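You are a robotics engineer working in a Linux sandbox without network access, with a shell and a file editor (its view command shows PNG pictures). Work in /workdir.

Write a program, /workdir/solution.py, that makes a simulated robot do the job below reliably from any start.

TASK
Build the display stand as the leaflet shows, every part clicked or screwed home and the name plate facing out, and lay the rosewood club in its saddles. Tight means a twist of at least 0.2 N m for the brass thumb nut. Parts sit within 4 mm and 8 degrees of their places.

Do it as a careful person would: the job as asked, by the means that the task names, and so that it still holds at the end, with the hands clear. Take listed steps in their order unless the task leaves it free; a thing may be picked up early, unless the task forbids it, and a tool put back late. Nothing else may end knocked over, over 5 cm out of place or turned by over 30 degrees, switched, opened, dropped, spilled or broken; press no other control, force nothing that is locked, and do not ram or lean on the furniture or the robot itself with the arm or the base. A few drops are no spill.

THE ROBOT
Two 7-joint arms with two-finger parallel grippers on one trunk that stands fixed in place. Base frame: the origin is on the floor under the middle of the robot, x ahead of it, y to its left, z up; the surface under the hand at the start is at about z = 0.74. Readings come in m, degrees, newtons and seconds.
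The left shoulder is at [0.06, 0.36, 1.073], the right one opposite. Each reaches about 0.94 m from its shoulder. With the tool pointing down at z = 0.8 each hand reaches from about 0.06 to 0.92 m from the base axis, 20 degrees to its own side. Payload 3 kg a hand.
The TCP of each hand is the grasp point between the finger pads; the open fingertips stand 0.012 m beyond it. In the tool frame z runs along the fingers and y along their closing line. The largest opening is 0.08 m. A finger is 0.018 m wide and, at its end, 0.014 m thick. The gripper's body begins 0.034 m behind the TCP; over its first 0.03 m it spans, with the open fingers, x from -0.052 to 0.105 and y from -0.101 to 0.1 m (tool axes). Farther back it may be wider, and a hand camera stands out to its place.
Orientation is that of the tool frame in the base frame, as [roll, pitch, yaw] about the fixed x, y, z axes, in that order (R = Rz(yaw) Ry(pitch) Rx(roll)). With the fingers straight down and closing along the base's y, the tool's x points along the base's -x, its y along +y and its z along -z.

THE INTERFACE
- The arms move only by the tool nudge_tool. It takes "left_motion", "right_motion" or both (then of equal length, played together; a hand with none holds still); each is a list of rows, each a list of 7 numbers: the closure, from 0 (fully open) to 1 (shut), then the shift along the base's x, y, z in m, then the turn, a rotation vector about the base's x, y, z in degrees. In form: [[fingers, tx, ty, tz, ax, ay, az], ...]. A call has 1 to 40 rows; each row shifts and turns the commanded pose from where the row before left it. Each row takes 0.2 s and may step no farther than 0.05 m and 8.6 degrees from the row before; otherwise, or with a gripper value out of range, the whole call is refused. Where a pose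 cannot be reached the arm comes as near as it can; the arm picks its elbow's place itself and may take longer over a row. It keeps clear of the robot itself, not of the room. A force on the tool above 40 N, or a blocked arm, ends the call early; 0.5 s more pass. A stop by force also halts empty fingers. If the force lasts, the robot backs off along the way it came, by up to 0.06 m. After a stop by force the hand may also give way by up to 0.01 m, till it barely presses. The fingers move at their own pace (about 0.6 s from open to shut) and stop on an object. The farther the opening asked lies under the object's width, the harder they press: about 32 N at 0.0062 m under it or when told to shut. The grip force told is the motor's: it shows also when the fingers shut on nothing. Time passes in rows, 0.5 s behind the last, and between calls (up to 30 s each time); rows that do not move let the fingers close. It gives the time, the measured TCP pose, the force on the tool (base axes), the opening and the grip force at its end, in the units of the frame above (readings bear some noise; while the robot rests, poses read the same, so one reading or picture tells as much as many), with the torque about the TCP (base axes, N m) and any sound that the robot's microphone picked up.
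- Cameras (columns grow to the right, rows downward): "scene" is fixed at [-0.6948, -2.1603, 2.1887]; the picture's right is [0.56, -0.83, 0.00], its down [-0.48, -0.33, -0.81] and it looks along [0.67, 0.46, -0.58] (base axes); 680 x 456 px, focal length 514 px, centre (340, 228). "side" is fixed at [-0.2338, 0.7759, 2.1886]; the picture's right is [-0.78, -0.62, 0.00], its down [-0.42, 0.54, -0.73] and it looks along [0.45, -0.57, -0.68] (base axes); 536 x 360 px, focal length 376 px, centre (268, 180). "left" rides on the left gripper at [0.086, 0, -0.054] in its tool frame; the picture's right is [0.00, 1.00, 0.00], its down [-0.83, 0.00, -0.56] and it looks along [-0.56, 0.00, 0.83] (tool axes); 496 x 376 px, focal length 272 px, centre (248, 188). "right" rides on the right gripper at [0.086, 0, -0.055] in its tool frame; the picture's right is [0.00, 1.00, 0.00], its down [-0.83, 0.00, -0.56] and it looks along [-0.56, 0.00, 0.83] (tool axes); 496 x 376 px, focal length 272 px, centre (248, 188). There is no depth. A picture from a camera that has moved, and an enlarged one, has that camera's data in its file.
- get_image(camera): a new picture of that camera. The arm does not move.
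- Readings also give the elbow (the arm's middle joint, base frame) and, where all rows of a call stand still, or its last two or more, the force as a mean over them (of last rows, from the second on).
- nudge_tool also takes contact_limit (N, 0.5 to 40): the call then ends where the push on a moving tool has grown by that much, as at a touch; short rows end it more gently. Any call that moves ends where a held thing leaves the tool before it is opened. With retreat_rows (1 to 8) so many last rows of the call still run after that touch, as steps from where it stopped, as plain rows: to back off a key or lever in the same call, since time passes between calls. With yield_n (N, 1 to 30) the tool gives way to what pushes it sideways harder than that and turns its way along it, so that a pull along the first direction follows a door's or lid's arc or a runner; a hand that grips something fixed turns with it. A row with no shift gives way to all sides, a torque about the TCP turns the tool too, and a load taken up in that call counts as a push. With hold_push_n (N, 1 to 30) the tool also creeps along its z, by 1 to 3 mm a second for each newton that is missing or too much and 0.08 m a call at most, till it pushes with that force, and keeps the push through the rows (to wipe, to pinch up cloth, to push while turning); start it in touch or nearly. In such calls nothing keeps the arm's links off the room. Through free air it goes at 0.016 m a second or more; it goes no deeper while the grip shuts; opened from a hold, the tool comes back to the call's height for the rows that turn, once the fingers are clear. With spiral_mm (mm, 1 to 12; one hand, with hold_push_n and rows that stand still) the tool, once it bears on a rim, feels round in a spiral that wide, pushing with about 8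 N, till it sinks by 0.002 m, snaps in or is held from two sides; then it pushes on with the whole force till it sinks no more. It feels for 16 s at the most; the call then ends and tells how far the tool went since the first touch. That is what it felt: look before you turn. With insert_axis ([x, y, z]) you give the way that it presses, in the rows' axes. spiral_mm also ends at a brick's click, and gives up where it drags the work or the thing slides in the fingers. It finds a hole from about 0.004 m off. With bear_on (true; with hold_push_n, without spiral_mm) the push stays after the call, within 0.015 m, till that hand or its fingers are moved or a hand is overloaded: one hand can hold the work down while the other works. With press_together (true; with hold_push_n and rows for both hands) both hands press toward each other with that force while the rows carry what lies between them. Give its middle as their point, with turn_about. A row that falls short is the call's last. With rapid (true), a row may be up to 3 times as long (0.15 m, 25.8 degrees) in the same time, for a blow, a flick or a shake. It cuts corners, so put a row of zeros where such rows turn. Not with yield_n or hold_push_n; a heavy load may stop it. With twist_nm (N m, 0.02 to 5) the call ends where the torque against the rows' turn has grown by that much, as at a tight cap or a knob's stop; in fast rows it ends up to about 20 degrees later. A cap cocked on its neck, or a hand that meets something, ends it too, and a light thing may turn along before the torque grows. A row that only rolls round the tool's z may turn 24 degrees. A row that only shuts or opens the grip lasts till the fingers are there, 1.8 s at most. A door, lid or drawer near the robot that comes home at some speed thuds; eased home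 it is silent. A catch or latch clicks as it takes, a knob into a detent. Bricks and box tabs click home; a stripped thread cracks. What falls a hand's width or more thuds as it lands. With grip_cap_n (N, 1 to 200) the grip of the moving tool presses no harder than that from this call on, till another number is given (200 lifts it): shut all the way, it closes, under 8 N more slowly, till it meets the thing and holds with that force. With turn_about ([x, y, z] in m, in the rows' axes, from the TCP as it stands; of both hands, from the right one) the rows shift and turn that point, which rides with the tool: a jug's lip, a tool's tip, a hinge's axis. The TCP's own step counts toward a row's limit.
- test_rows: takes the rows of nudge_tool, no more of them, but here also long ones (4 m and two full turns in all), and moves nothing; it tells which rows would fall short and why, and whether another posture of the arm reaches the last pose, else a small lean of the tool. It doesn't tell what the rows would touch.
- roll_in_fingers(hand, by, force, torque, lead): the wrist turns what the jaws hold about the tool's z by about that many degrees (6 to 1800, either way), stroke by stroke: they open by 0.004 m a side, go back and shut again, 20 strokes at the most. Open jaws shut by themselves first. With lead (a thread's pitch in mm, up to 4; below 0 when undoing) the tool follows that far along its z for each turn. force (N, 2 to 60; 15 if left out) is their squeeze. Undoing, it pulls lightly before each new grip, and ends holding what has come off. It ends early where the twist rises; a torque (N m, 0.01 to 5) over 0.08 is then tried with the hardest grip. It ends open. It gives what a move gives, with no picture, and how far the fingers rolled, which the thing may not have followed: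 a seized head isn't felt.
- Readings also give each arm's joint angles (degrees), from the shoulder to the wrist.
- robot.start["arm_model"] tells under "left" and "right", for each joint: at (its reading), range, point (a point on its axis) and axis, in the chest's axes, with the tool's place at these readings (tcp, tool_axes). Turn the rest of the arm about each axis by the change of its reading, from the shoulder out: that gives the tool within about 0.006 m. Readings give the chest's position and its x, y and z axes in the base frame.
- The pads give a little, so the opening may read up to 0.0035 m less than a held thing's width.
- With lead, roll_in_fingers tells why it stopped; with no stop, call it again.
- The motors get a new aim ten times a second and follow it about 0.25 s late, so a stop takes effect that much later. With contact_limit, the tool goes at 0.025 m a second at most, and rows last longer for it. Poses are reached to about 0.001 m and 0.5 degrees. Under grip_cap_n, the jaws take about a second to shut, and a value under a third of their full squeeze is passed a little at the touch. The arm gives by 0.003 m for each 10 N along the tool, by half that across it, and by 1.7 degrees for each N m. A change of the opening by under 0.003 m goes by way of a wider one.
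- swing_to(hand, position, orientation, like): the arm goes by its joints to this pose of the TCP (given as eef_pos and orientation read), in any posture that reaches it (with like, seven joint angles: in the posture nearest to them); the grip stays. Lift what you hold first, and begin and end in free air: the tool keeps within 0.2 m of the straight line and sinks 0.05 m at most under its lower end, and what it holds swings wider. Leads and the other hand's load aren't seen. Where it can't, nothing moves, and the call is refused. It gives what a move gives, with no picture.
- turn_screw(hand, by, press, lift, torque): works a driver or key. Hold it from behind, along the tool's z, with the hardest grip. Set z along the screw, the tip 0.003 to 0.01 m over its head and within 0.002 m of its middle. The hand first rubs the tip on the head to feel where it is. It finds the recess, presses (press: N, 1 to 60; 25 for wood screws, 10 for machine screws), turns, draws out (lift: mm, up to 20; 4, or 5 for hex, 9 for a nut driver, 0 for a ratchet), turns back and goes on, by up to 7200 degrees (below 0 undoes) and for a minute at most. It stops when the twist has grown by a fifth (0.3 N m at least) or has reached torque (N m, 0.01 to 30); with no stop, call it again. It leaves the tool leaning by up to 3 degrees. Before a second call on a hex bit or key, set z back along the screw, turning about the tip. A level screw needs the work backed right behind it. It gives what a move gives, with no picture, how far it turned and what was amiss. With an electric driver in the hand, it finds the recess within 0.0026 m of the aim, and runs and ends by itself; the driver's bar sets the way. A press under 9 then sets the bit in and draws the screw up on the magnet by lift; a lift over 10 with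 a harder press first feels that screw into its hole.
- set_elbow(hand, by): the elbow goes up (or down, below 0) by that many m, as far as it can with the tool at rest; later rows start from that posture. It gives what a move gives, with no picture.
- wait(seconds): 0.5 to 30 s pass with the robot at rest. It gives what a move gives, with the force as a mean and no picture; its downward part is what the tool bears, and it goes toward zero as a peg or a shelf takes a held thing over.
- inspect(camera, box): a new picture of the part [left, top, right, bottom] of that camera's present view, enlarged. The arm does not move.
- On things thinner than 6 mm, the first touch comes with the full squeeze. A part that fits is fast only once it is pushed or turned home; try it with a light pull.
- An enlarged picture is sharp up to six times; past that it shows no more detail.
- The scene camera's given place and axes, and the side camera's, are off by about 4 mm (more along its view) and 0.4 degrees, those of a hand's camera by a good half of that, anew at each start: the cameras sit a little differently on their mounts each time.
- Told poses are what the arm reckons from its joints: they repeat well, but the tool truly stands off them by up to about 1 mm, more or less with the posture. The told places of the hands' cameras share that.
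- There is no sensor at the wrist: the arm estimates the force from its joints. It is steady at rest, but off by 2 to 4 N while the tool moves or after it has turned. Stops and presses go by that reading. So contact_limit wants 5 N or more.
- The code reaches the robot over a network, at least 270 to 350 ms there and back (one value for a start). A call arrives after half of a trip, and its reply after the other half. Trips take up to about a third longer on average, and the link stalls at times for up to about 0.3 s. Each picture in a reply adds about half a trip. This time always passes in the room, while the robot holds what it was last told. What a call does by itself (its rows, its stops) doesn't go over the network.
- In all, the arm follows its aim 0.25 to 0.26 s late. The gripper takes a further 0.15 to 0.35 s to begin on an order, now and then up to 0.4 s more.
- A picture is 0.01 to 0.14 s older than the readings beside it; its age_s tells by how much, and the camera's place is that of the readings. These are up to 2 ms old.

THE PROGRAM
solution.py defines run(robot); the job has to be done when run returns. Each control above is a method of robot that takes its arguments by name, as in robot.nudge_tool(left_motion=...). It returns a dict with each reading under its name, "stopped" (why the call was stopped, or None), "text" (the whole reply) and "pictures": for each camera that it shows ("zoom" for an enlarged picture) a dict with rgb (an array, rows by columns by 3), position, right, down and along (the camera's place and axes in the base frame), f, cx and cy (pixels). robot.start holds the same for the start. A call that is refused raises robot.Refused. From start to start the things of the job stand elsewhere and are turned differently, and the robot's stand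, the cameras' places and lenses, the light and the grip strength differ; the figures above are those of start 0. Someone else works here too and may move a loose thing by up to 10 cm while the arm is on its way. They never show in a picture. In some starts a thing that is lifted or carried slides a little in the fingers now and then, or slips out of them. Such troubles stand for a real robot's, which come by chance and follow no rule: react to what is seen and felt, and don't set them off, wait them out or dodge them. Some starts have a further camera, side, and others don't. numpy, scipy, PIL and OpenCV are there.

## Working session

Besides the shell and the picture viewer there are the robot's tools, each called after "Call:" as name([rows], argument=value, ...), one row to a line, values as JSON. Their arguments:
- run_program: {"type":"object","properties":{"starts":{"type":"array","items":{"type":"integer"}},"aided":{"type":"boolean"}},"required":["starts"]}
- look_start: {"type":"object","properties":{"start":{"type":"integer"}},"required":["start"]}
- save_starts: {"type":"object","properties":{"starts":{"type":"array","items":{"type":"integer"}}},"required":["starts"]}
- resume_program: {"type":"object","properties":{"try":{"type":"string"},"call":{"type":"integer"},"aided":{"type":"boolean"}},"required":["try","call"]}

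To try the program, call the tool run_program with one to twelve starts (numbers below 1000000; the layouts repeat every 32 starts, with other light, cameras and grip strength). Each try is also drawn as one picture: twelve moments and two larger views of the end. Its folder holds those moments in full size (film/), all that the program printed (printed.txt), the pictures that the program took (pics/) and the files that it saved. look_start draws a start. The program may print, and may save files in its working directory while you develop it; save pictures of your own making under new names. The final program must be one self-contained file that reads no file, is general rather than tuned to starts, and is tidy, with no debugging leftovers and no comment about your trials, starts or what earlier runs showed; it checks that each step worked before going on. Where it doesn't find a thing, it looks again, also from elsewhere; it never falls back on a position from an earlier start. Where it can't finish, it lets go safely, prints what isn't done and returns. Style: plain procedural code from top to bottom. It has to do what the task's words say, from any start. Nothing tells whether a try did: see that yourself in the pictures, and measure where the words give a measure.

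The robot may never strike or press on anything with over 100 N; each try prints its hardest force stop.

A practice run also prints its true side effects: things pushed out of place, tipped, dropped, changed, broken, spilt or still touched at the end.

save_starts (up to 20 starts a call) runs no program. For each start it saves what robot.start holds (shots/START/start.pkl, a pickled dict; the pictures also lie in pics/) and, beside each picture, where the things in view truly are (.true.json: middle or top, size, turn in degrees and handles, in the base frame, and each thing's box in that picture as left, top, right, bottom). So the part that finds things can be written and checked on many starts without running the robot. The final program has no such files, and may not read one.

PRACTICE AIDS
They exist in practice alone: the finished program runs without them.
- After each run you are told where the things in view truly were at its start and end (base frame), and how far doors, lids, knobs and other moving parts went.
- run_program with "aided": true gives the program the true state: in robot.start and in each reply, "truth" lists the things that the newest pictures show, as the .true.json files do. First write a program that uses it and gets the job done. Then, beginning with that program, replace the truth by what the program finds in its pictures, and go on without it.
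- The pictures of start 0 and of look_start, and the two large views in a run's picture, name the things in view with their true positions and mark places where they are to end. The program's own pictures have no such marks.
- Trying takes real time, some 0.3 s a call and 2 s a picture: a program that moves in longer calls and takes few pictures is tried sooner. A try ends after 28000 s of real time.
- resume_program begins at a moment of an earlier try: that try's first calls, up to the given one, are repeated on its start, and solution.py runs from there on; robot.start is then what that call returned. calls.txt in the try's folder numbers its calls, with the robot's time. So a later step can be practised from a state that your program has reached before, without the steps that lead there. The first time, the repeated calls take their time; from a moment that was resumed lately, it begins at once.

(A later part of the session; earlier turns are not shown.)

```bash
cd /workdir && cat src/h_steps.py
```

```text
# ---------------------------------------------------------------- handling the parts

LEAD = 0.0015 / 360  # how far a nut goes down its stud for each degree
TIGHT = 0.35  # the twist, in N m, by which a nut is felt to be tight


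def holds(hand, width):
    return max(width - 0.007, 0.002) < finger_gap(hand) < width + 0.004


def clear_of(hand, part, pose):
    """The tool's pose, drawn back upward till the fingertips are just above the part."""
    away = unit(UP - pose[:3, 1] * pose[2, 1])
    tips = carry_points(pose, finger_points(finger_gap(hand)))[:, 2].min()
    top = min(corners(part)[:, 2].max(), pose[2, 3] + 0.025)
    return shifted(pose, max(top + 0.006 - tips, 0.012) * away)


def backed_off(pose, distance):
    return shifted(pose, -distance * pose[:3, 2])


def refuse(hand, place):
    cell['refused'].append((hand, place))
    return False


def can_carry_out(plan):
    """Tests the arms' whole ways, and bars the stance where one would fall short."""
    hand, grip = plan['hand'], plan['grip']
    source, target = plan['source'] @ grip['pose'], plan['target'] @ grip['pose']
    way = route(hand, tool(hand), source) + [source]
    if not can_follow(hand, way):
        return refuse(hand, source)
    carry = low_route(hand, source, target, plan['part'], grip)
    if not can_follow(hand, way + carry[::len(carry) // 10 + 1] + [target]):
        return refuse(hand, target)
    if plan['aim'] != 'other hand':
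        return True
    taker, place = other_hand(hand), plan['target'] @ plan['taken']['pose']
    return can_follow(taker, route(taker, tool(taker), backed_off(place, 0.14)) + [place]) or refuse(taker, place)


def workable_plan(parts, seat):
    for attempt in range(25):
        plans = itertools.chain([choose_plan(parts, seat)], map(righting_plan, parts), map(dragging_plan, parts))
        plan = next(filter(None, plans), None)
        if plan is None:
            return None
        park(other_hand(plan['hand']))
        if np.abs(reading(plan['hand'], 'joint angles')[2]) > 45 or attempt == 3 or plan['aim'] == 'other hand':
            park(plan['hand'])
        if can_carry_out(plan):
            return plan
    return None


def in_hand(part):
    """Tells whether the part is still held, and goes looking for it if it has slipped out."""
    if 'held' in part and not holds(part['hand'], part['width']):
        print('! SLIPPED', part['kind'], cell['robot'].n, tool(part['hand'])[:3, 3], finger_gap(part['hand']))  # DEV
        del part['held']
        find_again(part, middle(part))
    return 'held' in part


def pick_up(plan):
    """Looks at the part from afar and from close by, and grips it; tells whether it is in the hand."""
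    hand, part, grip = plan['hand'], plan['part'], plan['grip']
    spin, planned = inverse(part['pose']) @ plan['source'], plan['source'] @ grip['pose']
    ask_gap(hand, grip['width'] + SLACK)
    if not travel(hand, planned):
        return refuse(hand, planned)
    for close in (False, True):
        if not still_there(hand, part):
            found = find_again(part, middle(part), part['pose'])
            if found and 'examined' in part and apart(found['pose'], part['pose']) < 0.002:
                found['faint'] = True
            return False
        place = part['pose'] @ spin @ grip['pose']
        if apart(place, planned) > 0.005 or np.linalg.norm(turn_between(place, planned)) > 12:
            return False
        move(hand, place if close else clear_of(hand, part, place), pace=0.003 if close else 0.005, contact_limit=7)
    if apart(tool(hand), place) < 0.0025:
        set_gap(hand, 0)
    if not holds(hand, grip['width']):
        set_gap(hand, grip['width'] + SLACK)
        move(hand, clear_of(hand, part, tool(hand)), pace=0.005)
        find_again(part, middle(part), part['pose'])
        return refuse(hand, planned)
    part.update(hand=hand, width=grip['width'], held=inverse(tool(hand)) @ part['pose'] @ spin)
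    return True


def carry_to(plan, pose):
    """Carries the part to above a pose; tells whether it has come there."""
    hand, part = plan['hand'], plan['part']
    park(other_hand(hand))
    grip = dict(plan['grip'], pose=inverse(part['held']))
    way = low_route(hand, tool(hand), pose @ grip['pose'], part, grip)
    print('    carry', len(way), 'heights', [round((p[2, 3] - cell['table']) * 1e3) for p in way[::4]])  # DEV
    if move(hand, way[0], pace=0.008, settle=0):
        move(hand, *way[1:], pace=0.016)
    if apart(tool(hand), way[-1]) > 0.003: print('    short', (tool(hand) - way[-1])[:3, 3], turn_between(tool(hand), way[-1]), reading(hand, 'ft_force'))  # DEV
    return in_hand(part) and apart(tool(hand), way[-1]) < 0.01


def let_go(part):
    hand = part['hand']
    del part['held']
    set_gap(hand, part['width'] + SLACK)
    move(hand, clear_of(hand, part, tool(hand)), pace=0.008)


def lower(hand, goal):
    """Lowers the tool gently till it meets something; gives its height above the goal."""
    move(hand, shifted(goal, -0.004 * UP), pace=0.002, settle=0, contact_limit=6)
    return tool(hand)[2, 3] - goal[2, 3]


def set_aside(plan):
    """Puts the part down on the table: where the plan has it wait, or else where there is room, or where it was."""
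    hand, part = plan['hand'], plan['part']
    elsewhere = itertools.islice(resting_places(part, hand, plan['grip'], plan['rest'], 0.3), 0, 24, 6)
    for spot in itertools.chain([plan['target']] * (plan['aim'] == 'table'), elsewhere, [plan['source']]):
        if carry_to(plan, spot):
            sighted = sight_held(part, take_view(hand, corners(part, 0.012)))
            goal = spot @ inverse(part['held'])
            move(hand, shifted(goal, 0.01 * UP), pace=0.005, contact_limit=6)
            if (lower(hand, goal) < 0.006 or not sighted) and in_hand(part):
                let_go(part)
                if lean(part['pose']) > 4 or not sighted or part['kind'] == 'plate':
                    find_again(part, middle(part))
                else:
                    part['pose'] = frame((*part['pose'][:2, 3], spot[2, 3]), turn('z', heading(part['pose'][:3, 0])))
        if not in_hand(part):
            return


def drag(plan):
    """Presses the fingertips on the part and draws it along; then looks where it has come to lie."""
    hand, part = plan['hand'], plan['part']
    start, shift = plan['source'] @ plan['grip']['pose'], (plan['target'] - plan['source'])[:3, 3]
    ask_gap(hand, SLACK)
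    if travel(hand, start) and move(hand, shifted(start, 0.008 * UP), pace=0.005, contact_limit=7):
        lower(hand, shifted(start, -0.004 * UP))
        pressed = shifted(tool(hand), -0.0025 * UP)
        move(hand, pressed, shifted(pressed, shift), pace=0.002)
    refuse(hand, start)
    find_again(part, middle(part) + shift / 2, plan['target'])


def hand_over(plan):
    """Holds the part out to the other hand, which takes it by its top and stands it on the table."""
    giver, taker, part, grip = plan['hand'], other_hand(plan['hand']), plan['part'], plan['taken']
    sight_held(part, take_view(giver, corners(part, 0.012)))
    if not carry_to(plan, plan['target']):
        return
    ask_gap(taker, grip['width'] + SLACK)
    arrived = move(taker, *route(taker, tool(taker), backed_off(part['pose'] @ grip['pose'], 0.14)))
    for distance in 0.08, 0.04, 0:
        arrived = arrived and holds(giver, part['width'])
        if arrived:
            fingers = hand_as_thing(tool(giver), finger_gap(giver))
            sight_held(part, take_view(taker, corners(part, 0.012)), [fingers])
            arrived = move(taker, backed_off(part['pose'] @ grip['pose'], distance), pace=0.005, contact_limit=7)
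    if arrived and set_gap(taker, 0) and holds(taker, grip['width']):
        part.update(hand=taker, width=grip['width'], held=inverse(tool(taker)) @ part['pose'])
        plan.update(hand=taker, grip=grip, rest=np.eye(3))
    else:
        refuse(giver, plan['source'] @ plan['grip']['pose'])
    free = other_hand(plan['hand'])
    set_gap(free, max(finger_gap(free), cell['opening'][free]) + SLACK)
    move(free, backed_off(tool(free), 0.13), pace=0.01)


def turned_about(pose, point, degrees):
    return frame(point, turn('z', degrees)) @ frame(-point) @ pose


def screw_tight(part, home):
    """Runs the nut down its stud, stroke by stroke, and on till it is tight; if that is at its home, it is fast."""
    hand, width = part['hand'], part['width']
    first, axis, obstacles = tool(hand), part['pose'][:3, 3], others_than(part)
    height, sunk, stops = part['pose'][2, 3] - home[2, 3], 0, 0

    def pose_at(angle, sink):
        return shifted(turned_about(first, axis, angle), -min(sink, height) * UP)

    def is_free(angle):
        pose = pose_at(angle, height)
        room = room_for(carry_points(pose, hand_points(width + SLACK)), obstacles)
        return arm_ease(hand, pose) > 0.5 * arm_ease(hand, first) and room > 0.3

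    def stroke(end, step, lead, **options):
        start = turn_between(first, tool(hand))[2]
        angles = np.linspace(start, end, int(abs(end - start) / step) + 2)[1:]
        move(hand, *(pose_at(angle, sunk + (behind - angle) * lead) for angle in angles), settle=1, **options)

    ahead, behind = (way * max([0, *itertools.takewhile(lambda step: is_free(way * step), range(10, 101, 10))])
                     for way in (-1, 1))
    print('    strokes', ahead, behind, round(height * 1e3, 1))  # DEV
    if behind - ahead < 20:
        refuse(hand, first)
        return
    stroke(behind, 7, 0)
    while stops < 6 and sunk < height + 0.003:
        free_run = (height - 0.002 - sunk) / LEAD
        end = max(ahead, behind - max(free_run, 45))
        if free_run > 45:
            stroke(end, 7, LEAD)
        else:
            stroke(end, 3, LEAD, twist_nm=TIGHT)
            if cell['reading']['stopped']:
                stroke(end, 3, LEAD)
                stops += 1
            else:
                stops = max(stops - 1, 0)
        sunk += (behind - end) * LEAD
        print('      stroke', round(behind - end), 'sum', round(sunk / LEAD), stops, reading(hand, 'wrist_torque')[2])  # DEV
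        set_gap(hand, width + 0.007)
        stroke(behind, 7, 0)
        set_gap(hand, 0)
        if not holds(hand, width):
            return
    set_gap(hand, width + 0.007)
    views = [take_view(hand, corners(part, 0.012))]
    pose, share = fit(dict(part, pose=home), views, obstacles, (1, 1, 4, 0.01, 0.01, 0.01), (4, 2.5, 1.5, 1),
                      [frame(rise * MM * UP) for rise in (3, 6, 9)])
    note('screwed', dict(part, pose=home), pose, share, share, views)  # DEV
    part['fast'] = pose[2, 3] - home[2, 3] < 0.0025 if share > 0.3 else stops >= 6


def hook_in(part, goal):
    """Dips one end of the plate into its slot and draws it against the slot's end, so that the other end clears."""
    hand, home = part['hand'], goal @ part['held']
    over, dipped, drawn, level = (home @ frame((along * MM, 0, rise * MM), turn('y', tilt)) @ inverse(part['held'])
                                  for along, rise, tilt in ((-2.5, 18, 4), (-2.5, 11, 4), (1.5, 11, 4), (1.5, 7, 0)))
    move(hand, over, pace=0.003)
    if move(hand, dipped, pace=0.002, contact_limit=6):
        move(hand, drawn, level, pace=0.0008)
    print('    hooked', ((tool(hand) - level)[:3, 3] * 1e3).round(1), reading(hand, 'ft_force'))  # DEV


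def push_home(part, goal):
    """Lowers the part into its seat, feels for the hole if it meets the rim, and presses; tells whether it is in."""
    hand, clicks, since = part['hand'], part['model']['clicks'], cell['clicks']
    height = lower(hand, goal)
    print('    lowered', ((tool(hand) - goal)[:3, 3] * 1e3).round(1))  # DEV
    if part['kind'] == 'club':
        return height < 0.007
    if height > 0.003:
        nudge(hand, still_rows(hand, 3), hold_push_n=8, spiral_mm=3, insert_axis=[0, 0, -1])
    for force in 14, 25:
        if tool(hand)[2, 3] - goal[2, 3] < 0.005 and holds(hand, part['width']):
            move(hand, shifted(tool(hand), -0.01 * UP), pace=0.002, settle=0, contact_limit=force)
        print('    pressed', ((tool(hand) - goal)[:3, 3] * 1e3).round(1))  # DEV
        height, part['fast'] = tool(hand)[2, 3] - goal[2, 3], clicks and cell['clicks'] > since
        if part['fast'] or (height < 0.0025 and not clicks):
            return True
    return height < 0.0015


def bring_home(plan, seat, depth):
    """Sights the held part over its seat (given in the stand's frame), and pushes it home or sets it on its thread."""
    hand, part, stand = plan['hand'], plan['part'], cell['stand']
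    if not carry_to(plan, stand['pose'] @ seat):
        return False
    view = take_view(hand)
    if not sight_held(part, view) or not sight_stand([view]):
        return False
    for _ in range(3):
        move(hand, shifted(stand['pose'] @ seat @ inverse(part['held']), (depth + 0.01) * UP), pace=0.008)
        if not in_hand(part):
            return False
        around = np.vstack([corners(part, 0.008), corners(dict(part, pose=stand['pose'] @ seat), 0.006)])
        views = [take_view(hand), take_view(hand, around)]
        if not sight_held(part, views[1]) or not sight_stand(views, 0.2):
            return False
        goal = stand['pose'] @ seat @ inverse(part['held'])
        move(hand, shifted(goal, (depth + 0.003) * UP), pace=0.003, contact_limit=8)
        if part['kind'] == 'plate':
            hook_in(part, goal)
        if part['kind'] == 'nut':
            arrived = abs(lower(hand, shifted(goal, depth * UP))) < 0.0025
        else:
            arrived = push_home(part, goal)
        if arrived or not holds(hand, part['width']):
            return part['fast'] or in_hand(part)
        move(hand, shifted(tool(hand), 0.008 * UP), pace=0.004)
    return False


def shows_as_known(hand, part):
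    views, spin = [take_view(hand, corners(part, 0.012))], min(3, spin_doubt(part['model']))
    pose, share = fit(part, views, others_than(part), (3, 3, 2, 2, 2, spin), (5, 3, 1.5, 1))
    note('seated', part, pose, share, share, views)  # DEV
    return share > 0.4 and apart(pose, part['pose']) < 0.0025 and lean(pose) < 4


def is_seated(hand, part, seat):
    """Looks at a part that has been let go, from several sides if in doubt, and tells whether it sits in its seat."""
    in_place = sight_stand([take_view(hand)])
    if not in_place:
        survey_again()
    part['pose'] = home = cell['stand']['pose'] @ seat
    at_a_glance = in_place and part['kind'] not in ('nut', 'plate', 'club')
    if not part['fast'] and not (at_a_glance and shows_as_known(hand, part)):
        found = find_again(part, middle(part), home)
        if not found or part['kind'] == 'nut':
            return False
        error = inverse(home) @ found['pose']
        spun = abs(wrap(heading(error[:3, 0]), part['model']['period'])) if part['model']['period'] else 0
        offset = (middle(found) - middle(part)) * (1, 1, 0.55 if part['kind'] == 'club' else 1)
        if np.linalg.norm(offset) > 0.0035 or max(lean(error), spun) > 7:
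            return False
        part = found
    cell['things'] = others_than(part)
    return True


def join_stand(kind, foot):
    """From now on a part of this kind counts as a piece of the stand."""
    stand, pieces = cell['stand']['model'], SHAPES[kind]
    edges, solids = (np.c_[rows[:, :3] + foot, rows[:, 3:]] for rows in (pieces['edges'], pieces['solids']))
    cell['stand']['model'] = shape([stand['edges'], edges], np.vstack([stand['solids'], solids]),
                                   stand['stuff'], stand['marks'], 360, floors=stand['floors'])


def mount(kind, foot, depth):
    """Carries out one step of the leaflet; tells whether the part is in its place."""
    cell['refused'], dead_ends = [], 0
    for _ in range(24):
        snapshot()  # DEV
        if not things_of(kind) and not look_for(kind):
            return False
        part = things_of(kind)[0]
        if kind in ('plate', 'club') and 'examined' not in part:
            find_again(part, middle(part), part['pose'])
            continue
        home = cell['stand']['pose'] @ frame(foot)
        threaded = [nut for nut in things_of(kind) if kind == 'nut' and np.hypot(*(nut['pose'] - home)[:2, 3]) < 0.005]
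        plan = workable_plan(threaded or things_of(kind), home)
        stuck = plan is None or (threaded and plan['aim'] != 'seat')
        dead_ends += bool(stuck or 'last_resort' in plan)
        if dead_ends > 4:
            return False
        if stuck:
            cell['refused'] = []
            find_again(part, middle(part))
            continue
        hand, part, seat = plan['hand'], plan['part'], inverse(cell['stand']['pose']) @ plan['target']
        print('  plan', hand, plan['aim'], round(plan['cost'], 2), plan['source'][:3, 3], tool_angles(hand, plan['source'] @ plan['grip']['pose']).round(), plan['target'][:3, 3], tool_angles(hand, plan['target'] @ plan['grip']['pose']).round(), round(lean(plan['target'])))  # DEV
        if plan['aim'] == 'drag':
            drag(plan)
            continue
        if not pick_up(plan):
            continue
        if plan['aim'] == 'other hand':
            hand_over(plan)
        elif plan['aim'] == 'seat' and (threaded or bring_home(plan, seat, depth)):
            if kind == 'nut':
                screw_tight(part, cell['stand']['pose'] @ seat)
            let_go(part)
            if is_seated(hand, part, seat):
                return True
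        if in_hand(part):
            set_aside(plan)
            if 'held' in part:
                return False
            if plan['aim'] == 'seat':
                survey_again()
    return False


def run(robot):
    chest = np.array(robot.start['chest position'])
    cell.update(robot=robot, reading=robot.start, things=[], done=[], refused=[], clicks=0, table=0.74,
                mount={}, lens={}, opening=dict.fromkeys(HANDS, WIDEST),
                shoulder={hand: chest + (0.06, 0.36 * SIDE[hand], 0) for hand in HANDS})
    try:
        if survey():
            build()
    except robot.Refused as refusal:
        print('The robot refused:', refusal)
    finish()


def build():
    for kind, foot, depth in STEPS[len(cell['done']):]:
        print('STEP', kind, foot, cell['reading']['time_s'], time.strftime('%H:%M:%S'))  # DEV
        if not mount(kind, np.array(foot) * MM, depth * MM):
            break
        join_stand(kind, np.array(foot) * MM)
        cell['done'].append((kind, foot, depth))


def finish():
    """Puts down what is still held, takes the hands clear and tells what isn't done."""
    for part in cell['things']:
        if 'held' in part:
            hand = part['hand']
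            lower(hand, shifted(tool(hand), (cell['table'] - corners(part)[:, 2].min()) * UP))
            let_go(part)
    for hand in HANDS:
        park(hand)
    left = [kind for kind, _, _ in STEPS[len(cell['done']):]]
    print('Not done: ' + ', '.join(left) if left else 'The stand is built and the club is on it.')
```

```bash
cd /workdir && cat src/f_planning.py
```

```text
# ---------------------------------------------------------------- planning grips and ways

# Boxes round a finger (from its pad outward) and round the rest of the hand: two corners and a spacing, in mm.
FINGER_BOXES = [((-9, 0, -8), (9, 14.5, 12), 4), ((-10, 7, -20), (10, 22, -8), 6), ((-12, 8, -34), (12, 29, -20), 6)]
BODY_BOXES = [((-32, -101, -70), (32, 101, -34), 9), ((-52, -18, -70), (105, 18, -34), 9),
              ((-55, -100, -130), (105, 100, -100), 30), ((-60, -60, -300), (60, 60, -130), 40)]
FINGER, HAND_BODY = (np.vstack([skin(*box) for box in boxes]) for boxes in (FINGER_BOXES, BODY_BOXES))
SLACK = 0.009  # how much wider than a part the fingers open
DETOUR = 0.4  # the cost of setting a part down on the way


def other_hand(hand):
    return HANDS[1 - HANDS.index(hand)]


def finger_points(gap):
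    finger = FINGER + (0, gap / 2, 0)
    return np.vstack([finger, finger * (1, -1, 1)])


def hand_points(gap):
    return np.vstack([finger_points(gap), HAND_BODY])


def hand_as_thing(pose, gap):
    boxes = [np.array(box[:2]) for box in BODY_BOXES]
    boxes += [(np.array(box[:2]) + (0, gap / 2 / MM, 0)) * (1, side, 1) for box in FINGER_BOXES for side in (-1, 1)]
    solids = [np.r_[box.mean(0), np.ptp(box, axis=0) / 2, 0, 0] * MM for box in boxes]
    return dict(kind='hand', model=shape([np.zeros((0, 13))], solids, None, None, 360), pose=pose)


def room_for(points, obstacles):
    """1 where the points have room all round, though they may be just above a floor; 0 where they touch."""
    rooms = [distance_from(obstacles, points + rise * UP, room).min() / room
             for rise, room in ((0.002, 0.001), (0.006, 0.006))]
    return min(*rooms, (points[:, 2].min() + 0.002 - cell['table']) / 0.001)


def raised(pose):
    """The pose from which the empty hand passes over all but the leaflet."""
    standing = [thing for thing in cell['things'] if thing['kind'] != 'leaflet' and 'held' not in thing]
    ceiling = max([corners(thing)[:, 2].max() for thing in standing] + [cell['table'] + 0.08])
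    lowest = carry_points(pose, hand_points(0.04))[:, 2].min()
    return shifted(pose, max(ceiling + 0.018 - lowest, 0) * UP)


def make_grip(pose, width, cost):
    """A grip: the tool's pose in the part's frame, the part's width there (given in mm), and how awkward it is."""
    return dict(pose=pose, width=width * MM, cost=cost)


def fits_hand(model, grip):
    """Whether the shape is clear of the open fingers and of the palm."""
    points = carry_points(grip['pose'], finger_points(grip['width'] + SLACK))
    palm = carry_points(grip['pose'], HAND_BODY[HAND_BODY[:, 2] > -0.05])
    return distance_to(model['solids'], points).min() > 0.0005 and distance_to(model['solids'], palm).min() > 0.003


def grips(part):
    """The ways to hold a part so that it can be put in its seat, plain ones first."""
    model, found = part['model'], []
    tilts = [(pitch, 0) for pitch in range(-50, 51, 10)]
    tilts += list(itertools.product((-20, 0, 20), (-16, -8, 8, 16))) if part['kind'] == 'club' else []
    for (rank, handle), (yaw, width), (pitch, roll) in itertools.product(
            enumerate(model['handles']), model['widths'].items(), tilts):
        pose = tool_pose(np.array(handle) * MM, yaw, pitch, roll)
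        tips = carry_points(pose, finger_points(width * MM + SLACK))
        pose = shifted(pose, (pose[2, 3] - 0.012 - tips[:, 2].min()) * UP)
        found.append(make_grip(pose, width, (pitch / 42) ** 2 + (roll / 25) ** 2 + 0.06 * rank))
    return sorted((grip for grip in found if fits_hand(model, grip)), key=lambda grip: grip['cost'])


def was_refused(hand, place):
    return any(hand == other and apart(place, pose) < 0.006 and np.linalg.norm(turn_between(place, pose)) < 8
               for other, pose in cell['refused'])


def best_stance(hand, grip, pose, period, obstacles):
    """Of the turns that leave a part at this pose the same, the one that suits the grip best, with its rating."""
    options = []
    for spin in range(0, 360, period or 15):
        turned = pose @ frame(rotation=turn('z', spin))
        place = turned @ grip['pose']
        ease = min(1.6 - 3 * abs(place[2, 1]), (-place[2, 2] - 0.1) / 0.3)
        if ease > 0 and reach_margin(hand, place) > 0 and not was_refused(hand, place):
            options.append((min(ease, arm_ease(hand, place)), turned))
    best = 0, None
    for ease, turned in sorted(options, key=lambda option: -option[0]):
        if ease > best[0]:
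            place = turned @ grip['pose']
            room = room_for(carry_points(place, hand_points(grip['width'] + SLACK)), obstacles)
            rating = min(ease, room, arm_ease(hand, raised(place)) if room > best[0] else 0)
            best = max(best, (rating, turned), key=lambda entry: entry[0])
    return best


def obstacles_for(part, pose):
    return [thing for thing in others_than(part) if distance_from([thing], pose[None, :3, 3], 0.3)[0] < 0.27]


def stances(part, pose, choice, period, only=None):
    """For each hand and grip that can hold the part at this pose: the cost, and the pose turned to suit."""
    obstacles, found = obstacles_for(part, pose), {}
    for (number, grip), hand in itertools.product(enumerate(choice), HANDS):
        if only is None or (hand, number) in only:
            rating, turned = best_stance(hand, grip, pose, period, obstacles)
            if rating > 0.1:
                found[hand, number] = dict(cost=2 * (1 - rating) ** 2 + grip['cost'] / 2, pose=turned, grip=grip)
    return found


def least_cost(found):
    return min((stance['cost'] for stance in found.values()), default=np.inf)


def best_move(part, sources, targets):
    """A plan: the part, the hand and its grip, the part's poses before and after, and how it is to rest meanwhile."""
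    plans = [dict(part=part, hand=key[0], grip=sources[key]['grip'], source=sources[key]['pose'], rest=np.eye(3),
                  target=targets[key]['pose'], cost=sources[key]['cost'] + targets[key]['cost'])
             for key in sources if key in targets]
    return min(plans, key=lambda plan: plan['cost'], default=dict(cost=np.inf))


def free_spots(part, count, rest, hands):
    """Poses on the bare table where the part, turned by rest and any yaw, could wait; those in easy reach first."""
    low, high = cell['table top'][:, 0].min(0), cell['table top'][:, 0].max(0)
    places = spots(*(np.arange(a, b, 7) for a, b in zip(low / MM, high / MM)), (cell['table'] / MM + 6,))
    from_edge, others = np.array([from_table_edge(place) for place in places]), others_than(part)
    reach = np.array([np.linalg.norm(places[:, :2] - cell['shoulder'][hand][:2], axis=1) for hand in hands])
    merit = np.minimum(distance_from(others, places, 0.09), 1.3 * from_edge)
    merit -= np.maximum(reach.max(0) - 0.72, 0) / 3 + np.maximum(0.36 - reach.min(0), 0) / 3
    body, resting, chosen = body_points(part['model'], 8), at_rest(part['model'], rest), []
    for _ in range(count):
        chosen.append(places[merit.argmax()])
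        merit[np.linalg.norm(places - chosen[-1], axis=1) < 0.05] = -np.inf
    yaws = range(0, 360 if lean(resting) > 1 else part['model']['period'] or 1, 45)
    for nearer, (x, y, _), yaw in itertools.product((0, 0.012), chosen, yaws):
        pose = frame((x - nearer, y, cell['table']), turn('z', yaw)) @ resting
        points = carry_points(pose, body)
        on_table = from_table_edge((x - nearer, y)) > 0.02 and min(map(from_table_edge, points[::3])) > -0.008
        if on_table and distance_from(others, points).min() > 0.008:
            yield pose


def brink(place, width):
    """1 at the table's edge and beyond; it fades over this width."""
    return np.exp(-max(from_table_edge(place), 0) / width)


def resting_places(part, hand, grip, rest, least):
    """The free spots at which the hand can put the part down with at least this rating."""
    period = 360 if lean(frame(rotation=rest)) > 1 else part['model']['period']
    for spot in free_spots(part, 16, rest, [hand]):
        rating, pose = best_stance(hand, grip, spot, period, obstacles_for(part, spot))
        if rating > least:
            yield pose


def choose_plan(parts, seat):
    """The best way to bring one of the parts to the seat, or else to a spot from where it can go there."""
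    best = dict(cost=np.inf)
    for part in parts:
        choice, period = grips(part), part['model']['period']
        sources, targets = stances(part, part['pose'], choice, period), stances(part, seat, choice, period)
        for target in targets.values():
            target['cost'] += target['grip']['cost'] + 3 * (part['kind'] == 'nut' and target['grip']['cost'] > 0)
        best = min(best, dict(best_move(part, sources, targets), aim='seat'), key=lambda plan: plan['cost'])
        for spot in free_spots(part, 14, np.eye(3), HANDS):
            if best['cost'] <= least_cost(sources) + least_cost(targets) + DETOUR + 0.2:
                break
            between = stances(part, spot, choice, period, sources.keys() | targets.keys())
            first = best_move(part, sources, between)
            cost = first['cost'] + DETOUR + brink(spot[:2, 3], 0.02) + best_move(part, between, targets)['cost']
            best = min(best, dict(first, aim='table', cost=cost), key=lambda plan: plan['cost'])
    return best if best['cost'] < np.inf else None


def loose_grips(part):
    """Grips from all sides for a part that has fallen over, or lies too close to something."""
    model, upward, found = part['model'], part['pose'][2, :3], []
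    level = heading(upward) if model['lathe'] else 0
    yaws = dict.fromkeys(range(0, 180, 30), model['widths'][0]) if model['lathe'] else model['widths']
    clamps = [(turn('z', level + yaw)[:, 1], width) for yaw, width in yaws.items() if yaw < 180]
    if part['kind'] == 'club':
        clamps = [(unit(np.cross(upward, (1, 0, 0))), model['widths'][0])]
    thickness = np.ptp(model['bounds'][:, 2]) / MM
    if thickness < 45:
        clamps.append((UP, thickness))
    cheeks = [((np.array([0, 1.0, 0]), 7), cheek) for cheek in model['cheeks']]
    for (across, width), waist in [*itertools.product(clamps, model['waists']), *cheeks]:
        if abs(across @ upward) > 0.45:
            continue
        down = unit(across * (across @ upward) - upward)
        for side, pitch, back in itertools.product((-1, 1), range(-60, 61, 10), (0, 4, 8, 10)):
            rotation = np.transpose([np.cross(side * across, down), side * across, down]) @ turn('y', pitch)
            pose = frame((waist - back * rotation[:, 2]) * MM, rotation)
            cost = (pitch / 60) ** 2 + (back / 14) ** 2 + 0.3 * (waist in model['cheeks'])
            found.append(make_grip(pose, width, cost))
    return [grip for grip in found if fits_hand(model, grip)]


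def toppling_plans(part, hand, grip):
    """Ways to turn the part about the fingers' closing line and put it down so that it falls back on its foot."""
    across, points = grip['pose'][:3, 1], carry_points(grip['pose'], hand_points(grip['width'] + SLACK))
    for residual in range(-part['model']['steady'], part['model']['steady'] + 1, 10) if abs(across[2]) < 0.1 else ():
        rest = Rotation.from_rotvec(across * residual, degrees=True).as_matrix()
        place = at_rest(part['model'], rest)
        if carry_points(place, points)[:, 2].min() > 0.001 and (place @ grip['pose'])[2, 2] < -0.25:
            yield dict(rest=rest, cost=(residual / 40) ** 2 + 1 + (place @ grip['pose'])[2, 2])


def taking_grips(part, grip):
    """The grips by which the other hand can take the part from this one, to stand it upright."""
    giver = hand_as_thing(grip['pose'], grip['width'] + SLACK)
    for other in grips(part):
        for spin in range(0, 360, part['model']['period'] or 30) if other['cost'] < 0.6 else ():
            pose = frame(rotation=turn('z', spin)) @ other['pose']
            if pose[:3, 2] @ grip['pose'][:3, 2] < 0.1:
                points = carry_points(pose, hand_points(other['width'] + SLACK))
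                room = min(distance_from([giver], points - back * pose[:3, 2], 0.01).min() for back in (0, 0.015))
                if room > 0.004 and points[:, 2].min() > 0:
                    yield dict(other, pose=pose)


def meeting_pose(part, giver, given, taken):
    """A pose of the part in the air before the robot at which both hands hold it with ease, or None."""
    between = unit(taken['pose'][:3, 2] - given['pose'][:3, 2])
    aligned = Rotation.align_vectors([(0, SIDE[giver], 0)], [between])[0].as_matrix()
    best = 0.4, None
    for angle in range(0, 360, 15):
        rotation = turn('y', angle) @ aligned
        pose = frame((0.42, 0, cell['table'] + 0.3) - rotation @ part['model']['bounds'].mean(0), rotation)
        tools = [(giver, pose @ given['pose']), (other_hand(giver), pose @ taken['pose'])]
        if not any(was_refused(*entry) for entry in tools):
            rating = min(min(arm_ease(hand, place), 0.8) - place[2, 2] for hand, place in tools)
            best = max(best, (rating, pose), key=lambda entry: entry[0])
    return best[1]


def righting_plan(part):
    """A way to stand a fallen part up: by turning the wrist, or with the other hand, or first to move it clear."""
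    found = stances(part, part['pose'], loose_grips(part), 360)
    picks = [dict(stance, part=part, hand=hand, source=part['pose'], rest=part['pose'][:3, :3], aim='table')
             for (hand, _), stance in sorted(found.items(), key=lambda entry: entry[1]['cost'])]
    topples = [dict(pick, rest=plan['rest'], cost=pick['cost'] + plan['cost'])
               for pick in picks for plan in toppling_plans(part, pick['hand'], pick['grip'])]
    for plan in sorted(topples, key=lambda plan: plan['cost'])[:12]:
        for target in resting_places(part, plan['hand'], plan['grip'], plan['rest'], 0.5):
            return dict(plan, target=target)
    for pick in picks[:150] if lean(part['pose']) > 60 and part['kind'] != 'club' else ():
        for taken in itertools.islice(taking_grips(part, pick['grip']), 6):
            target = meeting_pose(part, pick['hand'], pick['grip'], taken)
            if target is not None:
                return dict(pick, aim='other hand', target=target, taken=taken)
    for pick in picks[:12]:
        for target in resting_places(part, pick['hand'], pick['grip'], pick['rest'], 0.3):
            return dict(pick, target=target, last_resort=True)
    return None


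def dragging_plan(part):
    """A way to draw a part that is hemmed in to where it can be gripped, with the fingertips pressed on its top."""
    model, pose, others = part['model'], part['pose'], others_than(part)
    body = carry_points(pose, np.vstack([body_points(model), model['edges'][:, :3]]))
    waist = carry_points(pose, np.array(model['waists'][-1]) * MM)
    top = np.r_[waist[:2], body[np.linalg.norm((body - waist)[:, :2], axis=1) < 0.01, 2].max() + 0.013]
    presses = [make_grip(inverse(pose) @ tool_pose(top, yaw, pitch), 0, (pitch / 42) ** 2)
               for yaw in range(0, 360, 30) for pitch in (0, 20, 35)]
    sources, choice = stances(part, pose, presses, 360), grips(part) if lean(pose) < 20 else loose_grips(part)
    touching = min(distance_from(others, body + 0.002 * UP).min(), 0) - 0.0003
    for distances in (0.03, 0.015), (0.05, 0.08):
        plans = []
        for distance, bearing in itertools.product(distances, range(0, 360, 30)):
            shift = distance * turn('z', bearing)[:, 0]
            swept = np.vstack([body + 0.002 * UP + shift * share for share in np.linspace(0, 1, int(distance / 0.003))])
            if distance_from(others, swept, 0.001).min() > touching and from_table_edge(middle(part) + shift) > 0.02:
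                target = shifted(pose, shift)
                plan = best_move(part, sources, stances(part, target, presses, 360))
                cost = 3 * least_cost(stances(part, target, choice, 360)) + brink(middle(part) + shift, 0.02)
                plans.append(dict(plan, aim='drag', cost=plan['cost'] + cost))
        if any(plan['cost'] < 4 for plan in plans):
            return min(plans, key=lambda plan: plan['cost'])
    return None


def route(hand, start, goal):
    """The poses by which the empty hand goes up and across to above goal, round the leaflet and its shoulder."""
    ends = raised(start), raised(goal)
    first, last = (np.r_[pose[:3, 3], tool_angles(hand, pose)] for pose in ends)
    points, leaflets = hand_points(WIDEST)[::5], things_of('leaflet')
    best = -np.inf, None
    for share, radius in [(0.5, None), *itertools.product((0.5, 0.2, 0.8), (0.55, 0.45, 0.38))]:
        via = first + (last - first) * share
        if radius:
            via[:2] = cell['shoulder'][hand][:2] + radius * unit(via[:2] - cell['shoulder'][hand][:2])
        stops = np.vstack([np.linspace(first, via, 7), np.linspace(via, last, 7)])
        path = [tool_pose(stop[:3], *stop[3:]) for stop in stops]
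        rating = min(min(arm_ease(hand, pose) + 0.3, distance_from(leaflets, carry_points(pose, points)).min() / 0.03)
                     for pose in path)
        if rating > best[0] + 0.05:
            best = rating, [path[7]] if radius else []
        if rating > 0.95:
            break
    return [ends[0], *best[1], ends[1]]


def map_cells(points):
    """The column and row of the height map under each of the points."""
    return np.clip((points[..., :2] + (0.2, 1.2)) / 0.004, 0, (399, 599)).astype(np.int32)


def height_map(things):
    """For cells of 4 mm: the top of the tallest of the things within 12 mm, or else a little over the table."""
    heights = np.full((600, 400), cell['table'] + 0.006, np.float32)
    boxes = [carry_points(thing['pose'], solid[:3] + FOOTPRINT * (solid[3:6] + solid[7]))
             for thing in things for solid in thing['model']['solids']]
    for box in sorted(boxes, key=lambda box: box[:, 2].max()):
        cv2.fillConvexPoly(heights, cv2.convexHull(map_cells(box)), float(box[:, 2].max()))
    return cv2.dilate(heights, cv2.getStructuringElement(cv2.MORPH_ELLIPSE, (7, 7)))


def room_to_slide(part, grasp):
    """How far a part can slide down in the fingers and still be held, with the tool at this pose in its frame."""
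    return np.clip(part['model']['bounds'][1, 2] - grasp[2, 3] + 0.011, 0.006, 0.023)


def low_route(hand, start, goal, part, grip):
    """The poses by which a part is carried to above goal: just over what is in the way, and off the table's edge."""
    heights, load = height_map(others_than(part)), carry_points(inverse(grip['pose']), body_points(part['model'], 9))
    points, arms = np.vstack([load, hand_points(grip['width'])[::3]]), np.linalg.norm(load, axis=1)
    margins = np.full(len(points), 0.012)
    margins[:len(load)] = max(0.012, room_to_slide(part, grip['pose']) + 0.006) + 0.08 * arms
    first, last = (np.r_[pose[:3, 3], tool_angles(hand, pose)] for pose in (start, goal))
    across, options = unit(np.cross(UP, (last - first)[:3])), []
    for share, aside in [(0.5, 0), *itertools.product((0.2, 0.5, 0.8), (-0.18, -0.12, -0.06, 0.06, 0.12, 0.18))]:
        via, stops = first + (last - first) * share + np.r_[aside * across, 0, 0, 0], [first]
        for begin, end in (first, via), (via, last):
            sweep = np.radians(np.linalg.norm((end - begin)[3:])) * max(arms.max(), 0.1)
            stops += list(np.linspace(begin, end, int((np.linalg.norm((end - begin)[:2]) + sweep) / 0.012) + 2)[1:])
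        path = [tool_pose((*stop[:2], 0), *stop[3:]) for stop in stops]
        placed = np.array([carry_points(pose, points) for pose in path])
        columns, rows = np.moveaxis(map_cells(placed), -1, 0)
        levels = (heights[rows, columns] + margins - placed[..., 2]).max(1)
        levels[[0, -1]] = np.maximum(levels[[0, -1]], (first[2], last[2]))
        steps = np.arange(len(path))
        levels = (levels - 0.01 * np.maximum(np.abs(steps - steps[:, None]) - 1, 0)).max(1)
        path = [shifted(pose, level * UP) for pose, level in zip(path, levels)]
        fall = levels + placed[:, :len(load), 2].min(1) - cell['table']
        strain = sum(max(0.5 - arm_ease(hand, pose), 0) ** 2 for pose in path[::3])
        options.append((fall @ [1 + 5 * brink(stop, 0.06) for stop in stops] + 20 * strain, path))
    return min(options, key=lambda option: option[0])[1]


def vantage_poses(place, size):
    """A hand, and poses from which its camera sees a thing of this size at a place from three different sides."""
    options = {hand: [] for hand in HANDS}
    for yaw, (back, pitch) in itertools.product(range(0, 360, 20), ((-0.04, -20), (0.03, 5), (0.08, 15), (0.14, 30))):
        away = np.array([-back, 0, 0.11]) * max(1, size / 0.17)
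        pose = raised(tool_pose(place + turn('z', yaw) @ away, yaw, pitch))
        eye = carry_points(pose, cell['mount']['left'][:3, 3])
        sight_line = np.linspace(place + 0.015 * UP, eye, 30)[2:]
        if (distance_from(cell['things'], sight_line, 0.001).min() > 0
                and distance_from(things_of('leaflet'), carry_points(pose, hand_points(WIDEST)[::3])).min() > 0.02):
            for hand in HANDS:
                if arm_ease(hand, pose) > 0.8:
                    options[hand].append((pose, unit(eye - place)))
    hand = max(HANDS, key=lambda hand: len(options[hand]))
    trios = itertools.combinations(options[hand][::len(options[hand]) // 30 + 1], min(3, len(options[hand])))
    best = max(trios, key=lambda trio: min((-a[1] @ b[1] for a, b in itertools.combinations(trio, 2)), default=0)
               - 1.5 * sum(abs(ray[2] - 0.8) for _, ray in trio))
    return hand, sorted((pose for pose, _ in best), key=lambda pose: tool_angles(hand, pose)[0])
```

```bash
cd /workdir && grep -n "concho" runs/034_start166/log.txt | head -60; ls runs/034_start166 | head -30
```

```text
13:    concho [ 608.5 -442.5  743.9] -0.0 (0.65, 0.97)
15:    concho [ 536.4 -307.6  743.9] 0.0 (0.68, 0.89)
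256:STEP concho (110, -42, -10) 1523.2 20:34:11
259:      look concho v117 share 0.78 rating 0.78 moved [ 0.1 -0.3 -0. ] [0. 0. 0.]
260:      look concho v118 share 0.74 rating 0.74 moved [ 0.  -0.1  0. ] [ 0. -0.  0.]
262:      held concho v119 share 0.66 rating 0.66 moved [-0.7 -0.  -0. ] [-0.2 -0.5 -0. ]
264:      held concho v121 share 0.73 rating 0.73 moved [ 0.1 -0.  -0. ] [-0.  -0.1 -0. ]
270:        truth silver concho [0.676, -0.135, 0.768] yaw 178.0 tilt 0
272:STEP concho (-110, -42, -10) 1569.7 20:34:54
275:      look concho v123 share 0.80 rating 0.80 moved [ 0.4 -0.9 -0. ] [-0.  0.  0.]
276:      look concho v124 share 0.80 rating 0.80 moved [ 0.  0. -0.] [ 0. -0.  0.]
280:! SLIPPED concho 622 [ 0.7356 -0.1497  0.8273] 0.0
281:        truth silver concho [0.734, -0.194, 0.773] yaw -142.0 tilt 46
282:      recognise concho v127 share 0.73 rating 122.02 moved [0. 0. 0.] [ 0. -0.  0.]
283:! examine concho [ 0.7362 -0.1497] (array([ 0.7438, -0.1921,  0.7626]), 45)
286:      look concho v128 share 0.77 rating 0.77 moved [0.4 0.7 0.2] [-0. -0.  0.]
287:      look concho v129 share 0.73 rating 0.73 moved [-0.   0.2  0.3] [ 0. -0.  0.]
288:        truth silver concho [0.747, -0.19, 0.767] yaw -157.0 tilt 0
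289:      recognise concho v132 share 0.29 rating -2.53 moved [-1.  13.5 17. ] [  75.3 -137.6   15.1]
290:! examine concho [ 0.7345 -0.194 ] None
296:      recognise concho v153 share 0.26 rating -11.25 moved [ 0. -0. -0.] [-0.  0. -0.]
297:! examine concho [ 0.748 -0.188] None
298:      recognise concho v156 share 0.19 rating -35.48 moved [-0.  0.  0.] [ 0.  0. -0.]
299:! examine concho [0.626 0.194] None
300:      recognise concho v159 share 0.22 rating -11.35 moved [-0.  0. -0.] [ 0.  0. -0.]
301:! examine concho [0.78  0.202] None
302:      recognise concho v162 share 0.32 rating 4.39 moved [0. 0. 0.] [0. 0. 0.]
303:! examine concho [ 0.718 -0.058] None
304:      recognise concho v165 share 0.18 rating -27.37 moved [ 0. -0. -0.] [0. 0. 0.]
305:! examine concho [0.774 0.162] None
306:      recognise concho v168 share 0.21 rating -25.50 moved [ 0.  0. -0.] [ 0. -0.  0.]
307:! examine concho [0.628 0.154] None
308:      recognise concho v171 share 0.37 rating 12.98 moved [-0.  0.  0.] [0. 0. 0.]
309:! examine concho [ 0.634 -0.024] None
310:      recognise concho v174 share 0.30 rating -1.66 moved [-0.  0.  0.] [0. 0. 0.]
311:! examine concho [0.71  0.012] None
312:      recognise concho v177 share 0.20 rating -15.99 moved [-0.  0.  0.] [ 0. -0. -0.]
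313:! examine concho [0.78  0.066] None
314:      recognise concho v180 share 0.33 rating 4.78 moved [-0.  0.  0.] [ 0. -0.  0.]
315:! examine concho [0.776 0.106] None
316:      recognise concho v183 share 0.12 rating -29.58 moved [ 0. -0.  0.] [ 0. -0. -0.]
317:! examine concho [0.632 0.052] None
318:      recognise concho v186 share 0.19 rating -29.47 moved [ 0.  0. -0.] [ 0. -0.  0.]
319:! examine concho [0.634 0.092] None
320:      recognise concho v189 share 0.23 rating -10.35 moved [0. 0. 0.] [-0.  0.  0.]
321:! examine concho [ 0.64  -0.098] None
322:      recognise concho v192 share 0.26 rating -8.55 moved [-0.  0.  0.] [ 0. -0.  0.]
323:! examine concho [0.788 0.026] None
324:      recognise concho v195 share 0.32 rating 5.41 moved [0. 0. 0.] [-0. -0.  0.]
325:! examine concho [ 0.736 -0.022] None
326:      recognise concho v198 share 0.26 rating -9.15 moved [ 0.  0. -0.] [ 0. -0.  0.]
327:! examine concho [ 0.652 -0.18 ] None
328:      recognise concho v201 share 0.12 rating -25.67 moved [0. 0. 0.] [0. 0. 0.]
329:! examine concho [0.618 0.014] None
330:      recognise concho v204 share 0.13 rating -28.10 moved [-0.  0.  0.] [ 0. -0.  0.]
331:! examine concho [ 0.79  -0.014] None
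332:      recognise concho v207 share 0.20 rating -22.44 moved [0. 0. 0.] [-0.  0. -0.]
333:! examine concho [0.604 0.12 ] None
334:      recognise concho v210 share 0.25 rating -11.31 moved [ 0. -0.  0.] [0. 0. 0.]
335:! examine concho [ 0.644 -0.138] None
calls.txt
film
film.png
log.txt
n025_look.pkl
n026_look.pkl
n027_held.pkl
n029_held.pkl
n029_stand.pkl
n031_seated.pkl
n032_look.pkl
n033_look.pkl
n034_held.pkl
n034_stand.pkl
n036_held.pkl
n036_stand.pkl
n037_stand.pkl
n038_seated.pkl
n039_look.pkl
n040_look.pkl
n041_held.pkl
n042_look.pkl
n043_look.pkl
n044_held.pkl
n044_stand.pkl
n046_held.pkl
n046_stand.pkl
n047_stand.pkl
n048_seated.pkl
n049_look.pkl
```

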